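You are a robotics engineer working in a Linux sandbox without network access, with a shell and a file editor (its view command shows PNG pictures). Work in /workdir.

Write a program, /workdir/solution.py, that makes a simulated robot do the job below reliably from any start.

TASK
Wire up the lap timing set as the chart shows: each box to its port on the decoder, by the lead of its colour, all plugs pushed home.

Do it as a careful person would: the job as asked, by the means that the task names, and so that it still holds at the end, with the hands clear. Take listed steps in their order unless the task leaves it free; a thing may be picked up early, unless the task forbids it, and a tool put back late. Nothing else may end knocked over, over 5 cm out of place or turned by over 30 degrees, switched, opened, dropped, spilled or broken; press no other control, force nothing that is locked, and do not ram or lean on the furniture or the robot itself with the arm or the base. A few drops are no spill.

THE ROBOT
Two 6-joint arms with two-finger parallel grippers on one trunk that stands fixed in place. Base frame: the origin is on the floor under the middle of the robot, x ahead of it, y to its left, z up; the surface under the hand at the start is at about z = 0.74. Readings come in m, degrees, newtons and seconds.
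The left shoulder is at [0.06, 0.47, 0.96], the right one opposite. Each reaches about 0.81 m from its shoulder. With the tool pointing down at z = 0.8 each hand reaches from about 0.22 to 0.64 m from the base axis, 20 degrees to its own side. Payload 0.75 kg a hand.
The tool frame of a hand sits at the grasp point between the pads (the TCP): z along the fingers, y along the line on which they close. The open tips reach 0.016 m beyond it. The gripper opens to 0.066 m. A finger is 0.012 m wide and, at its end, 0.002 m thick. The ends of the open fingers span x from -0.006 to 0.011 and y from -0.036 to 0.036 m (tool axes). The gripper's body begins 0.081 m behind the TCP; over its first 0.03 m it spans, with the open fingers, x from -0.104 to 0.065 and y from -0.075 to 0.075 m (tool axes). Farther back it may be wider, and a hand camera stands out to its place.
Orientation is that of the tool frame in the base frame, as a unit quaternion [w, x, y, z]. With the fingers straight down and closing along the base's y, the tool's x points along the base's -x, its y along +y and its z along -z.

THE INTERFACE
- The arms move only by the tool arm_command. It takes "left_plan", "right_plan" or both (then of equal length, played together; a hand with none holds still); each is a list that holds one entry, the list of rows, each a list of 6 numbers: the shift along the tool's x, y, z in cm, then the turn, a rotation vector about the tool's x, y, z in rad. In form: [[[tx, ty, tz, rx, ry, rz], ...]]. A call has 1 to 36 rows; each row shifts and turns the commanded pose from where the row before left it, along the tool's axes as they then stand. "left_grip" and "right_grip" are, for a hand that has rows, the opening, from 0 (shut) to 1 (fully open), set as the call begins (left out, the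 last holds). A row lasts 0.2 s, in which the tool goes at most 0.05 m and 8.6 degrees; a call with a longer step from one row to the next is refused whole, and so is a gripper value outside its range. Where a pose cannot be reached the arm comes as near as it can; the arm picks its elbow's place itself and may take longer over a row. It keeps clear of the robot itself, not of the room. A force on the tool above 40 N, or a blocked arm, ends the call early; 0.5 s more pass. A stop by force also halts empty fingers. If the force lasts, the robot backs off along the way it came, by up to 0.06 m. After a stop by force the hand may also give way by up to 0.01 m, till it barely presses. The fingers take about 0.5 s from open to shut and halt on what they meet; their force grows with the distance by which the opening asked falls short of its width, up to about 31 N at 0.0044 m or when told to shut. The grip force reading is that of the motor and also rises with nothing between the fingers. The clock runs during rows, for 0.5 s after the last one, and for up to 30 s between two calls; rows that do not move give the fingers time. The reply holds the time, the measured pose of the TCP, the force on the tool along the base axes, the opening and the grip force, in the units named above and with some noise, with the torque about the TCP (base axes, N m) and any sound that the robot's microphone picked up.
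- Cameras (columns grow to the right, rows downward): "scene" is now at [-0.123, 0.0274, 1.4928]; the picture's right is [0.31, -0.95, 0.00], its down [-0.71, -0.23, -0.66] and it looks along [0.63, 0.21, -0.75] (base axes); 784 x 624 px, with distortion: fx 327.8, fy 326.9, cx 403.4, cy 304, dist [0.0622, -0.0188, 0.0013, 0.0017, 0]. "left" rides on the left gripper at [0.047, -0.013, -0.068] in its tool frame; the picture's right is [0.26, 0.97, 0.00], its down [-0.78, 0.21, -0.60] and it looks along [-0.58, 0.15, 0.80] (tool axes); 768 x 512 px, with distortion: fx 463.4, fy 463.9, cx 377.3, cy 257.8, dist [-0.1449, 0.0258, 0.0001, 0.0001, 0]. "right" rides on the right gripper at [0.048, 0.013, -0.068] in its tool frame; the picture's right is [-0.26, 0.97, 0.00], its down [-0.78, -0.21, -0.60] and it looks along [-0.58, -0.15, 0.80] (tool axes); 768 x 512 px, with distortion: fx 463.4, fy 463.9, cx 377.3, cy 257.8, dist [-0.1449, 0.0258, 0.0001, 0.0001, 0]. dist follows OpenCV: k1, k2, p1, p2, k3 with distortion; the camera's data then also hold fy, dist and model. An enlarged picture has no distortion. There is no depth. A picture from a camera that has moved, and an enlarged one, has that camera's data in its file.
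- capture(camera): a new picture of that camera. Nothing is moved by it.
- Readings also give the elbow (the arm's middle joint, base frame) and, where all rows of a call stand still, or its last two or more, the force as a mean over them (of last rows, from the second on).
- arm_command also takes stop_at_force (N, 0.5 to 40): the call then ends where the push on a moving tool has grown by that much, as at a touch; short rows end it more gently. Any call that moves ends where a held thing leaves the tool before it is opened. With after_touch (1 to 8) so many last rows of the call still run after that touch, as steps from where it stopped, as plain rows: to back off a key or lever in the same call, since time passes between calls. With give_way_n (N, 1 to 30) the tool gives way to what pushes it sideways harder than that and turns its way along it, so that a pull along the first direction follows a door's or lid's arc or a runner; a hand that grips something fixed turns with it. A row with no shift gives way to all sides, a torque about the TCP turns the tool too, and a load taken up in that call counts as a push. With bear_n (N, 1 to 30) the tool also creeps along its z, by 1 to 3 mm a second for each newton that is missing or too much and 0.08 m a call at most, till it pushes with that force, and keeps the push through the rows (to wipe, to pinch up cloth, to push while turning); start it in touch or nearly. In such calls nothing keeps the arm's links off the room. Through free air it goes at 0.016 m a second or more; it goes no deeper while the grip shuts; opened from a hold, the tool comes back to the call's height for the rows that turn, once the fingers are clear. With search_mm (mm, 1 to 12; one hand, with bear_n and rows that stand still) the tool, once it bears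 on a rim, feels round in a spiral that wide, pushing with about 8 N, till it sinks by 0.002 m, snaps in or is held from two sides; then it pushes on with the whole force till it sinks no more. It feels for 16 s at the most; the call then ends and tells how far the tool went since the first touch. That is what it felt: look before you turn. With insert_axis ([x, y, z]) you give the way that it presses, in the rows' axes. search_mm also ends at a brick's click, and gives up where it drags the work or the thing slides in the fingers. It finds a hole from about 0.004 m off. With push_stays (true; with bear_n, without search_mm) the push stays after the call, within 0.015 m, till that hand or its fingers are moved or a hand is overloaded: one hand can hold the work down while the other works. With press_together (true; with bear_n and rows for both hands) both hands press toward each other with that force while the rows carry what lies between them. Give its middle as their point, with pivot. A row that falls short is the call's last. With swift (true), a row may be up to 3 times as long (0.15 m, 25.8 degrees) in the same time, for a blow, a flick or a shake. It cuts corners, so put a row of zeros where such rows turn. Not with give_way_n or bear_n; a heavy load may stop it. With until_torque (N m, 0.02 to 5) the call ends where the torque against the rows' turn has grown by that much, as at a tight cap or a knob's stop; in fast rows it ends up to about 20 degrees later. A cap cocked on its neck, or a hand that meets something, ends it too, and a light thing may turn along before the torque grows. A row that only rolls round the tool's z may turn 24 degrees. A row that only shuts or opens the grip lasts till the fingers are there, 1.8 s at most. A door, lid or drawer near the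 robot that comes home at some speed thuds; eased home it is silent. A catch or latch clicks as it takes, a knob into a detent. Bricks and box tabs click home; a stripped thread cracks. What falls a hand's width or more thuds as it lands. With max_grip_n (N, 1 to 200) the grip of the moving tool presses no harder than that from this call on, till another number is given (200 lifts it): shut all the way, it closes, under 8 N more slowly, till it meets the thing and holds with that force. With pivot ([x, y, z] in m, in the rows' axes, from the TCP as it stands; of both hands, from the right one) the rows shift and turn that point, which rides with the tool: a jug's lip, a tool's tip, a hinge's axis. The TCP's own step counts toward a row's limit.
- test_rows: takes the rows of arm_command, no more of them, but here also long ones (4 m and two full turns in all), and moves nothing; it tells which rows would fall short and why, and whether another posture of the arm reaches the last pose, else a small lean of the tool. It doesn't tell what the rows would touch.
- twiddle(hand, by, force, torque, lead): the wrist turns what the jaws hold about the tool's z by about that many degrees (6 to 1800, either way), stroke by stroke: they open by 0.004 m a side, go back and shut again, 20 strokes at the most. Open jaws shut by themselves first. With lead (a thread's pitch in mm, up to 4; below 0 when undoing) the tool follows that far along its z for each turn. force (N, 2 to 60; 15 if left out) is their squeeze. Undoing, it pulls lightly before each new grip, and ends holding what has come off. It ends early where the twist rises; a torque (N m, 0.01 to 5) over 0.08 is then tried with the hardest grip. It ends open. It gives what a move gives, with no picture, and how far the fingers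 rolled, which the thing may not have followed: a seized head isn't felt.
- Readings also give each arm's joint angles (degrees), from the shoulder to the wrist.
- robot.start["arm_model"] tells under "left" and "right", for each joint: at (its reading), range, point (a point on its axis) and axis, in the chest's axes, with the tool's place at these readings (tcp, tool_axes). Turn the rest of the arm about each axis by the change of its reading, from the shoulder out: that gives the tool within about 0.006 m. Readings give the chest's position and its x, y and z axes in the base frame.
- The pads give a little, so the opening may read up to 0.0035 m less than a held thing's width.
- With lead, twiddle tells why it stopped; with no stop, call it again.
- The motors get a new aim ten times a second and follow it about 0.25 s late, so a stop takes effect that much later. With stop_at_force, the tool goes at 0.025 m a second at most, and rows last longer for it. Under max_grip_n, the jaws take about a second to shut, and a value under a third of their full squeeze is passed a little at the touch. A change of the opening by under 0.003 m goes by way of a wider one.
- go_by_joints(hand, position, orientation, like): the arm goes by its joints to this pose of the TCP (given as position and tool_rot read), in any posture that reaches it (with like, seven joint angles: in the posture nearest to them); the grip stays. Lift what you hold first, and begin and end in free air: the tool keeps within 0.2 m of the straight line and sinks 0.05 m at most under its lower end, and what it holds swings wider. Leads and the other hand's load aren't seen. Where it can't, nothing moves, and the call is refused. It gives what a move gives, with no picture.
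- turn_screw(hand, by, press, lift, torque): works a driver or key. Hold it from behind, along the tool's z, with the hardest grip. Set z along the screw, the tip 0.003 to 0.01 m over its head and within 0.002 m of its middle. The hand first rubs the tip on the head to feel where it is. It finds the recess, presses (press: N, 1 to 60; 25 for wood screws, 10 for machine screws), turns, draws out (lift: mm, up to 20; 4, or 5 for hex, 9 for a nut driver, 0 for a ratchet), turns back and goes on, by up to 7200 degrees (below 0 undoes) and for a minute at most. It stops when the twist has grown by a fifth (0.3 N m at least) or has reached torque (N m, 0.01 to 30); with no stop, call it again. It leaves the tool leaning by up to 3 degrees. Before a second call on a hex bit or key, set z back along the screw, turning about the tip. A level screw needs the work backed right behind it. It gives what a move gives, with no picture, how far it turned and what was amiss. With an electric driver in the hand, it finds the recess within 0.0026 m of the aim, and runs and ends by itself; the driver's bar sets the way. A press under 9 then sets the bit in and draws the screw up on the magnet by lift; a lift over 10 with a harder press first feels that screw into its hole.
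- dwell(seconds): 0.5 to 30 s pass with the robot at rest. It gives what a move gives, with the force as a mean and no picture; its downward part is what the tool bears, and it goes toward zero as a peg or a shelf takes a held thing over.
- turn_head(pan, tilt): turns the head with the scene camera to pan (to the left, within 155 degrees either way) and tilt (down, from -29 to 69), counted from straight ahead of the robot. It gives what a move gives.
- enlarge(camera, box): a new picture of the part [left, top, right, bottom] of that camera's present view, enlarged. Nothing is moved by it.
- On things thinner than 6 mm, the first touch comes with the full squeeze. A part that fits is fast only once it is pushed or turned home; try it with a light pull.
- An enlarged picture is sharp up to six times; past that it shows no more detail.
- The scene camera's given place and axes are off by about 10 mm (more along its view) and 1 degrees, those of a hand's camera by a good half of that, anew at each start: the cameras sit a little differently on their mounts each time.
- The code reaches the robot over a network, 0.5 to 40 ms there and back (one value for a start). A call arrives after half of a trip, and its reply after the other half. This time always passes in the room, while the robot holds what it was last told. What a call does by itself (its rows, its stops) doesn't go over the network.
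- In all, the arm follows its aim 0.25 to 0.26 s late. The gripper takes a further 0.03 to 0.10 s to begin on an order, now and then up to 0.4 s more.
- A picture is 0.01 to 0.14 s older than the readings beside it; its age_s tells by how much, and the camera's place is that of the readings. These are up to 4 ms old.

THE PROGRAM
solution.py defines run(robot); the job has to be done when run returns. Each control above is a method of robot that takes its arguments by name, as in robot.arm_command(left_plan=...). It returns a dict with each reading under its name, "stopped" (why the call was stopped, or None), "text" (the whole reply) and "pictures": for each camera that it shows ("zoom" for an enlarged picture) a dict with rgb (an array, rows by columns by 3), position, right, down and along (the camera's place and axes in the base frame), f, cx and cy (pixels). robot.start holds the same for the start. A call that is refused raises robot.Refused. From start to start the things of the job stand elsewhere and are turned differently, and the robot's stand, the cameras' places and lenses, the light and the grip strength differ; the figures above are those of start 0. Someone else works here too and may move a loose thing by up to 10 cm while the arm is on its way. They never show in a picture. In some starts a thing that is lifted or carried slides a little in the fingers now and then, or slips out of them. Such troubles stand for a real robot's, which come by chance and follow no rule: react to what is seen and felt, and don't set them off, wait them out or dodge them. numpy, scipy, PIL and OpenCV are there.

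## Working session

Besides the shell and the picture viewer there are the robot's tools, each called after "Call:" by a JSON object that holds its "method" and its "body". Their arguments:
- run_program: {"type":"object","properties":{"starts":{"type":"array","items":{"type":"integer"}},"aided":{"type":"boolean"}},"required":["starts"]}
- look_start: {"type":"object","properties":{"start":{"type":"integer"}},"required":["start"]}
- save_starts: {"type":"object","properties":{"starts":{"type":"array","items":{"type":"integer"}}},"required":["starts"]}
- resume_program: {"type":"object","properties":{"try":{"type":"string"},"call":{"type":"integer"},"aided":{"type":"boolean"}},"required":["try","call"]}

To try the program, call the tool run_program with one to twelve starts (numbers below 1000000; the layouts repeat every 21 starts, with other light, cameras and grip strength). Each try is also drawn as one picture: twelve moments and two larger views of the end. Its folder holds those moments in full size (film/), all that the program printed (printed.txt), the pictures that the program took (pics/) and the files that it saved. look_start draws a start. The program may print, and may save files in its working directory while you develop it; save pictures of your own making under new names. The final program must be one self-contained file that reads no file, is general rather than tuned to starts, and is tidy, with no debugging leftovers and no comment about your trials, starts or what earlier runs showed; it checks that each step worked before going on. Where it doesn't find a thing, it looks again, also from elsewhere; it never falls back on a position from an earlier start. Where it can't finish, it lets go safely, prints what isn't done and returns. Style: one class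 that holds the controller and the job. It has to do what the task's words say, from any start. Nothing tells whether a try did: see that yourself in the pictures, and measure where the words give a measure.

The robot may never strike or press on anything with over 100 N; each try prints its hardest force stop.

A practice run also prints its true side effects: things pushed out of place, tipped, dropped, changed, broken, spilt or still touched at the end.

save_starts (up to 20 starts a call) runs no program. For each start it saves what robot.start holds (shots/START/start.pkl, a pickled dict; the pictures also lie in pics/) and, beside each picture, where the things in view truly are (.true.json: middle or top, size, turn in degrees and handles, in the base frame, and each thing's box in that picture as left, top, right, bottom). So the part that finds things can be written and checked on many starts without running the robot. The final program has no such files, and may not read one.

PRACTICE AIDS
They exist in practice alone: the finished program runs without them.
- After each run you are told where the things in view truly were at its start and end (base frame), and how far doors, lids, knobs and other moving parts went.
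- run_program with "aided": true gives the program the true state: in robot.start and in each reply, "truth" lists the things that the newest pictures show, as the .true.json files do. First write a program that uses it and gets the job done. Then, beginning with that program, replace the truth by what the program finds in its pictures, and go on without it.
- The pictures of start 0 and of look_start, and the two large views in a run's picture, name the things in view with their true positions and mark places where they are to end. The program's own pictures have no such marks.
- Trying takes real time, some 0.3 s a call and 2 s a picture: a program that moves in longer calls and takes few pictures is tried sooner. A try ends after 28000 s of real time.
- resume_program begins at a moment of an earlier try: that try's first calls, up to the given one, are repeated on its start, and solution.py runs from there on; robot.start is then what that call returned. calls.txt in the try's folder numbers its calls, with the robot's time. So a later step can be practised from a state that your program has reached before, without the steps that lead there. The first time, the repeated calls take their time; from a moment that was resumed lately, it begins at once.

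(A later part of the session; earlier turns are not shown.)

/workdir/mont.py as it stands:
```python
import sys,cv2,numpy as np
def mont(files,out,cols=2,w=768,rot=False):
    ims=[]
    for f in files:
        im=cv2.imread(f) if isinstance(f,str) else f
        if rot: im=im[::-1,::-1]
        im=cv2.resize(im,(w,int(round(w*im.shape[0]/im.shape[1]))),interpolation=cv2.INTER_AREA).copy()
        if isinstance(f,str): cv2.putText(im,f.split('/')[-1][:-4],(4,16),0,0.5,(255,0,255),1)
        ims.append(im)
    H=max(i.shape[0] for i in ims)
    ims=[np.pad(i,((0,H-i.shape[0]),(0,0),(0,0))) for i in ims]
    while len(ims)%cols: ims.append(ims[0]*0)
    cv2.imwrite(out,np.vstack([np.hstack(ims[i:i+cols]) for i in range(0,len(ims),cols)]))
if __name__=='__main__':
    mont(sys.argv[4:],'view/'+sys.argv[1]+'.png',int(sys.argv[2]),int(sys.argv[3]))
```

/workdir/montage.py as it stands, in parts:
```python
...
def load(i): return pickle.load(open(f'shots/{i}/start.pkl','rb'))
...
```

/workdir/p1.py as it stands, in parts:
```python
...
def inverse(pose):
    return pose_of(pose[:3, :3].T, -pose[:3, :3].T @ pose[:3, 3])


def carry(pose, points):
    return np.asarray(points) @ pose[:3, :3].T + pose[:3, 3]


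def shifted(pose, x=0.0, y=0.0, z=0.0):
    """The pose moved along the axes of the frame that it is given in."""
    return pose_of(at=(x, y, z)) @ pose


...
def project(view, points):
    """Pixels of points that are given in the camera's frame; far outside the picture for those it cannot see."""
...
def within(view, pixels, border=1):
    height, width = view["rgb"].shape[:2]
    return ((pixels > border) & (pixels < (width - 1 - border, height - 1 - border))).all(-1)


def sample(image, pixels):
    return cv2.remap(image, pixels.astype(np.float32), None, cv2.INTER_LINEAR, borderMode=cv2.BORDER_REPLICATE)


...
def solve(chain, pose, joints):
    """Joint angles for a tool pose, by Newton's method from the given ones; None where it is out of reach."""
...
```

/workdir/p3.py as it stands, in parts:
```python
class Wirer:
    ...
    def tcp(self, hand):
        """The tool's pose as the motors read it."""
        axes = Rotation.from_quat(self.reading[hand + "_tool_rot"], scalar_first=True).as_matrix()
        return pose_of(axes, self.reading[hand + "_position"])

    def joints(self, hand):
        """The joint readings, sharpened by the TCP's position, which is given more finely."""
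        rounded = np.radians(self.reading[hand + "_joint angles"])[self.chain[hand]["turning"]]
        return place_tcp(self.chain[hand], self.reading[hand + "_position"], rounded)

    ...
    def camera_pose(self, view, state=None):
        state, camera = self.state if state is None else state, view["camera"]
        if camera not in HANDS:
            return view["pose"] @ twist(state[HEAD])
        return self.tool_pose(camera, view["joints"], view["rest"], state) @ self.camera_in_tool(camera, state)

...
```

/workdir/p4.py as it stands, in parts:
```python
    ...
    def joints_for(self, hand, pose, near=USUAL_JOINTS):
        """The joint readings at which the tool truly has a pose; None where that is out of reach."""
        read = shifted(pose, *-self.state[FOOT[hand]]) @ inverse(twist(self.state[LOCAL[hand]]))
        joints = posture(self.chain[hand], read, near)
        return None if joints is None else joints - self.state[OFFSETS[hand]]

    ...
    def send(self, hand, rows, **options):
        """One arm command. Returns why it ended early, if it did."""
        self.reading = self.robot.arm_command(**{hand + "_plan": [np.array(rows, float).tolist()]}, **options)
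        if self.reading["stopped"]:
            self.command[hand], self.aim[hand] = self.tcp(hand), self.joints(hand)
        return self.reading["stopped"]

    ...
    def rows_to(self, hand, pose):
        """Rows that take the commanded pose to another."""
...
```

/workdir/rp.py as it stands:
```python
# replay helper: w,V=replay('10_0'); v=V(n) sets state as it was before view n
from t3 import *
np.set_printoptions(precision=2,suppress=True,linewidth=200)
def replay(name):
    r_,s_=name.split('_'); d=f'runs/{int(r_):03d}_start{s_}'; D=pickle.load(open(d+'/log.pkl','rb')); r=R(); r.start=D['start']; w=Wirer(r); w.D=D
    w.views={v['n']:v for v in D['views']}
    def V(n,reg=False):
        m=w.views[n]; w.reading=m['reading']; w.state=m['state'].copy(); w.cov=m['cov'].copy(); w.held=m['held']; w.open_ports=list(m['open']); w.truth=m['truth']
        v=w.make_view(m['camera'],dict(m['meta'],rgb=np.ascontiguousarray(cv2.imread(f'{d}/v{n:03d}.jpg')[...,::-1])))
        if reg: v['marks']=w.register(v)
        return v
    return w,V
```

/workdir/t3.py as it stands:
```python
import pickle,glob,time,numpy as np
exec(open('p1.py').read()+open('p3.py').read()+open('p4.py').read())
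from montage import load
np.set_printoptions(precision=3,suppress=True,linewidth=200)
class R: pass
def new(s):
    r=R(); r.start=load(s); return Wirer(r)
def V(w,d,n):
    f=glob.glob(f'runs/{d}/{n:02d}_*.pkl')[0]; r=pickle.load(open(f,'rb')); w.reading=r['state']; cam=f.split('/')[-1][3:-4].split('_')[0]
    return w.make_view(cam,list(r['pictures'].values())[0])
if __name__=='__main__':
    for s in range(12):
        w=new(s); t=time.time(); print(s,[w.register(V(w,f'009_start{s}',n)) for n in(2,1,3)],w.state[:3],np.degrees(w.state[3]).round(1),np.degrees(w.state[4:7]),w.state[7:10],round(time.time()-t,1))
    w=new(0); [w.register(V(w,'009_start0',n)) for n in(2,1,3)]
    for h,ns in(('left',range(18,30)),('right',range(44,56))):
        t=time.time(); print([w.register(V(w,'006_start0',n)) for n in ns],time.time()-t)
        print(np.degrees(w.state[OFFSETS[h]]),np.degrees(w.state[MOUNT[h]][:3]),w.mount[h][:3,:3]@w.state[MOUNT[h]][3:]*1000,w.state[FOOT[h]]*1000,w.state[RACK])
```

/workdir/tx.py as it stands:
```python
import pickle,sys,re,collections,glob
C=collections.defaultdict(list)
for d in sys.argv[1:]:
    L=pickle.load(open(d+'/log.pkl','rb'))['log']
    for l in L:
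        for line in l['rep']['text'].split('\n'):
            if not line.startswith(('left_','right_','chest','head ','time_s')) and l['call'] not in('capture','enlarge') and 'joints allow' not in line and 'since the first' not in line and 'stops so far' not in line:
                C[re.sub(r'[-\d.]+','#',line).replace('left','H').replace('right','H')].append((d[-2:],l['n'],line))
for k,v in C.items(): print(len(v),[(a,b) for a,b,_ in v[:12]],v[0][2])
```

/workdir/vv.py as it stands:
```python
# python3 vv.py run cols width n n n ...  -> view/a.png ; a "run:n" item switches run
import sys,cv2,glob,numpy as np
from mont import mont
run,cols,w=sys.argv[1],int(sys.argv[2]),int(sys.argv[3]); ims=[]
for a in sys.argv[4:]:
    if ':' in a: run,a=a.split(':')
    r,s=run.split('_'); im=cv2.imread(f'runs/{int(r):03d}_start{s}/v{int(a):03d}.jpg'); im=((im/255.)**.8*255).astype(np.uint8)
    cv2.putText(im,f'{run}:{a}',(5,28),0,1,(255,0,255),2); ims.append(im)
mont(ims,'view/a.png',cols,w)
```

```bash
cd /workdir && cat > solution.py <<'E'
import sys; sys.path.insert(0,'/workdir')
from dev import *
def run(robot):
    D=pickle.load(open('/workdir/runs/010_start1/log.pkl','rb')); now=robot.start
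    class R: start=D['start']
    w=Wirer(R); w.robot=robot; w.reading=now; h='left'; w.command[h]=w.tcp(h); P=w.tcp(h); q0=w.joints(h)
    print(np.degrees(q0),now['left_wrist_force'],now['left_wrist_torque'])
    for d in((0,0,0),(0,3,0),(0,6,0),(0,0,0),(0,-3,0),(0,-6,0),(0,0,0),(0,0,4),(0,0,8),(0,0,0),(0,0,-4),(0,0,-8),(0,0,0),(3,0,0),(6,0,0),(0,0,0),(4,4,3),(7,7,5),(10,10,7),(13,12,8),(16,12,8),(19,12,8)):
        T=shifted(P,*np.array(d)/1000); st=w.send(h,w.rows_to(h,T)+[np.zeros(6)]*2); r=w.reading; q=w.joints(h)
        print(d,'moved',(w.tcp(h)-P)[:3,3]*1000,'F',r[h+'_wrist_force'],r.get(h+'_mean force'),r[h+'_wrist_torque'],'lag',np.degrees(solve(w.chain[h],T,q)-q).round(2).tolist(),r.get('heard',''),(st or '')[:60])
E
```

```text
(no output)
```

Call:
{"method": "resume_program", "body": {"try": "010_start1", "call": 79}}

```text
start 1: the program ran to its end; ended at 142 s after 22 calls; force stops 0; side effects: tm loop lead b is still touched; picture: runs/011_start1/film.png
truly, at the start (base frame, m): yellow lead middle [0.338, 0.115, 0.743]; yellow plug middle [0.434, 0.197, 0.747], turned -64.0 degrees; yellow plug middle [0.462, 0.139, 0.747], turned -64.0 degrees; red lead middle [0.341, 0.308, 0.743]; red plug middle [0.439, 0.372, 0.747], turned -73.0 degrees; red plug middle [0.457, 0.311, 0.747], turned -73.0 degrees; blue lead middle [0.347, -0.282, 0.743]; blue plug middle [0.448, -0.236, 0.746], turned -72.0 degrees; blue plug middle [0.467, -0.297, 0.746], turned -72.0 degrees; green lead middle [0.254, -0.375, 0.74]; green plug middle [0.37, -0.359, 0.747], turned -97.0 degrees; green plug middle [0.363, -0.42, 0.747], turned -97.0 degrees; white lead middle [0.342, -0.128, 0.743]; white plug middle [0.449, -0.078, 0.747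], turned -81.0 degrees; white plug middle [0.46, -0.141, 0.747], turned -81.0 degrees
truly, at the end (base frame, m): yellow lead middle [0.358, 0.089, 0.752]; yellow plug middle [0.434, 0.197, 0.747], turned -63.0 degrees; yellow plug middle [0.515, 0.05, 0.785], turned -90.0 degrees; red lead middle [0.341, 0.308, 0.743]; red plug middle [0.439, 0.372, 0.747], turned -73.0 degrees; red plug middle [0.457, 0.311, 0.747], turned -73.0 degrees; blue lead middle [0.329, -0.261, 0.743]; blue plug middle [0.447, -0.236, 0.746], turned -73.0 degrees; blue plug middle [0.428, -0.268, 0.746], turned -71.0 degrees; green lead middle [0.254, -0.375, 0.74]; green plug middle [0.37, -0.359, 0.747], turned -97.0 degrees; green plug middle [0.363, -0.42, 0.747], turned -97.0 degrees; white lead middle [0.342, -0.128, 0.743]; white plug middle [0.449, -0.078, 0.747], turned -81.0 degrees; white plug middle [0.46, -0.141, 0.747], turned -81.0 degrees; wiring chart middle [0.829, -0.027, 0.933], turned -93.0 degrees
0.1  1.1] F [-9.5, 16.1, 1.8] [-11.02, 16.74, 2.49] [-0.19, 0.01, -0.25] lag [0.13, 0.43, -0.54, -0.17, 0.14, -0.2]  
(0, -6, 0) moved [-0.3 -0.6  1. ] F [-15.7, 20.7, 4.9] [-14.96, 20.97, 4.41] [-0.17, -0.14, -0.19] lag [0.27, 0.6, -0.85, -0.22, 0.31, -0.44]  
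(0, 0, 0) moved [-0.1 -0.5 -0.3] F [5.7, -11.0, 2.2] [2.94, -8.86, 3.3] [0.25, -0.16, 0.3] lag [-0.19, -0.32, 0.5, 0.18, 0.67, -0.36]  
(0, 0, 4) moved [-0.2 -0.3 -0.2] F [7.3, -11.6, -1.7] [7.39, -11.88, -2.0] [0.14, -0.17, 0.1] lag [-0.17, -0.7, 0.4, 0.52, 0.29, -0.53]  
(0, 0, 8) moved [-0.3  0.4  0. ] F [4.3, -4.3, -5.0] [9.52, -12.1, -5.03] [-0.08, -0.21, -0.16] lag [-0.09, -1.05, 0.35, 0.54, 0.01, -0.08]  
(0, 0, 0) moved [-0.3  0.   0. ] F [3.7, -5.4, 0.9] [4.56, -7.13, 0.32] [0.2, 0.15, 0.19] lag [-0.09, -0.13, 0.28, -0.11, 0.47, 0.23]  
(0, 0, -4) moved [ 0.  -0.2 -0.2] F [1.7, -5.2, 3.4] [1.02, -3.25, 2.67] [0.24, 0.09, 0.27] lag [-0.09, 0.31, 0.15, -0.14, 0.55, -0.11]  
(0, 0, -8) moved [ 0.  -0.3 -0.3] F [-5.0, 6.2, 6.9] [-5.76, 4.97, 6.57] [0.28, 0.09, 0.3] lag [-0.11, 0.76, 0.09, -0.37, 0.82, -0.05]  
(0, 0, 0) moved [ 0.  -0.2 -0.3] F [1.1, -3.6, 1.6] [0.35, -1.7, 1.23] [-0.15, -0.21, -0.12] lag [-0.11, -0.17, 0.18, 0.28, 0.27, -0.66]  
(3, 0, 0) moved [ 0.   0.  -0.2] F [-8.9, 9.0, 3.2] [-8.63, 8.86, 2.92] [-0.21, -0.27, -0.11] lag [-0.33, 0.19, -0.48, 0.36, 0.22, -0.74]  
(6, 0, 0) moved [ 0.1 -0.2  0.2] F [-17.9, 18.4, 5.6] [-17.47, 19.14, 4.58] [-0.12, -0.12, -0.08] lag [-0.5, 0.46, -0.7, -0.36, 0.46, -0.53]  
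(0, 0, 0) moved [ 0.  -0.4  0.2] F [0.3, -2.5, 1.6] [0.22, -1.8, 1.61] [0.02, 0.21, 0.13] lag [-0.01, -0.19, 0.58, -0.71, 0.57, 0.23]  
(4, 4, 3) moved [ 0.1  0.3 -0.2] F [5.7, -14.7, -1.3] [5.67, -13.23, -0.27] [0.18, -0.08, 0.31] lag [-0.62, -0.56, 0.43, 0.14, 0.45, -0.44]  
(7, 7, 5) moved [ 0.1  0.4 -0.3] F [1.2, -10.8, -0.6] [0.9, -10.82, -0.43] [0.33, -0.27, 0.21] lag [-1.02, -0.86, 0.65, -0.06, 0.58, -0.33]  
(10, 10, 7) moved [ 0.2  0.7 -0.3] F [-1.2, -11.6, -0.8] [-0.75, -11.49, -1.33] [0.31, -0.22, 0.2] lag [-1.36, -1.08, 0.78, -0.34, 0.6, -0.24]  
(13, 12, 8) moved [ 0.3  0.9 -0.3] F [-3.7, -9.2, -0.9] [-4.0, -9.66, -0.95] [0.31, -0.26, 0.21] lag [-1.67, -1.1, 0.67, -0.49, 0.64, -0.14]  
(16, 12, 8) moved [0.5 1.2 0. ] F [-14.5, 3.3, 0.5] [-14.11, 2.42, 0.58] [0.26, -0.21, 0.12] lag [-1.84, -0.67, -0.04, -0.49, 0.48, -0.13]  
(19, 12, 8) moved [1.3 1.1 0.4] F [-19.5, 10.2, 1.1] [-21.25, 10.89, 1.3] [0.14, 0.07, -0.03] lag [-1.9, -0.35, -0.41, -1.09, 0.4, -0.22]
```

```bash
cd /workdir
cat > top.py <<'E'
# top-down mosaic of a survey: python3 top.py cols run:n ...  (n = call number of the SURVEY line)
from rp import *
import sys
from mont import mont
def top(w,V,n,z=.743):
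    x,y=np.meshgrid(np.arange(.58,.2,-.001),np.arange(.52,-.52,-.001),indexing='ij'); G=np.stack([x,y,np.full_like(x,z)],-1); im=np.zeros(x.shape+(3,),np.uint8)
    for k in(n,n-1,n-2):
        v=V(k); px=project(v,carry(inverse(w.camera_pose(v)),G)); m=within(v,px); im[m]=sample(v['rgb'],px)[m]
    im=im[...,::-1].astype(float); return (255*np.clip(im/np.percentile(im,99.5),0,1)**.8).astype(np.uint8)
if __name__=='__main__':
    ims=[]; last=None
    for a in sys.argv[2:]:
        if ':' in a: name,a=a.split(':'); w,V=replay(name)
        im=top(w,V,int(a)); cv2.putText(im,f'{name}:{a}',(5,372),0,.8,(255,0,255),2); ims.append(im)
    mont(ims,'view/a.png',int(sys.argv[1]),800)
E
grep SURVEY runs/010_start1/trace.txt | cut -d' ' -f1 | tr '\n' ' '; python3 top.py 2 10_0:38 107 235 10_1:40 217 305 401 597; head -8 runs/011_start1/printed.txt
```

```text
40 62 108 128 149 172 195 217 262 283 305 344 368 379 401 424 463 485 506 526 546 567 589 597 [ 54.   49.5  73.5 131.4 -43.8  84.7] [-3.8, 5.1, 0.6] [-0.25, -0.06, -0.3]
(0, 0, 0) moved [0. 0. 0.] F [-4.1, 5.1, 1.7] [-3.68, 5.1, 0.76] [-0.2, -0.07, -0.28] lag [-0.03, -0.03, 0.03, 0.09, 0.07, -0.07]  
(0, 3, 0) moved [ 0.1  0.4 -0.3] F [7.6, -12.7, -0.3] [7.05, -13.26, 0.63] [0.18, -0.04, 0.18] lag [-0.23, -0.42, 0.65, 0.23, 0.29, 0.18]  
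(0, 6, 0) moved [ 0.   0.9 -0.3] F [11.3, -18.0, -2.7] [11.35, -17.4, -2.21] [0.24, -0.05, 0.1] lag [-0.35, -0.52, 0.77, 0.48, -0.09, 0.42]  
(0, 0, 0) moved [-0.2  0.7  0.9] F [-8.0, 12.6, -0.3] [-6.84, 11.9, -1.27] [-0.25, 0.13, -0.4] lag [0.07, 0.32, -0.46, 0.09, -0.33, 0.13]  
(0, -3, 0) moved [-0.4 -0.1  1.1] F [-9.5, 16.1, 1.8] [-11.02, 16.74, 2.49] [-0.19, 0.01, -0.25] lag [0.13, 0.43, -0.54, -0.17, 0.14, -0.2]  
(0, -6, 0) moved [-0.3 -0.6  1. ] F [-15.7, 20.7, 4.9] [-14.96, 20.97, 4.41] [-0.17, -0.14, -0.19] lag [0.27, 0.6, -0.85, -0.22, 0.31, -0.44]  
(0, 0, 0) moved [-0.1 -0.5 -0.3] F [5.7, -11.0, 2.2] [2.94, -8.86, 3.3] [0.25, -0.16, 0.3] lag [-0.19, -0.32, 0.5, 0.18, 0.67, -0.36]  
```

```bash
cd /workdir; ls; wc -l p1.py p3.py p4.py dev.py
```

```text
__pycache__
ba1.py
ba2.py
ba3.py
ba4.py
ba6.pkl
dev.py
exp.py
exp2.py
fake.py
geo.py
gl.py
k1.py
k2.py
k3.py
kin.py
km.py
km2.py
labels.pkl
lay.py
mont.py
montage.py
mosaic0.png
p1.py
p3.py
p4.py
pics
pk.py
reg6.pkl
rp.py
runs
shots
solution.py
start0
t1.py
t2.py
t3.py
t4.py
t5.py
t6.py
t7.py
t8.py
th_left.pkl
th_right.pkl
top.py
tx.py
view
vv.py
w0.pkl
  490 p1.py
  165 p3.py
  447 p4.py
   71 dev.py
 1173 total
```

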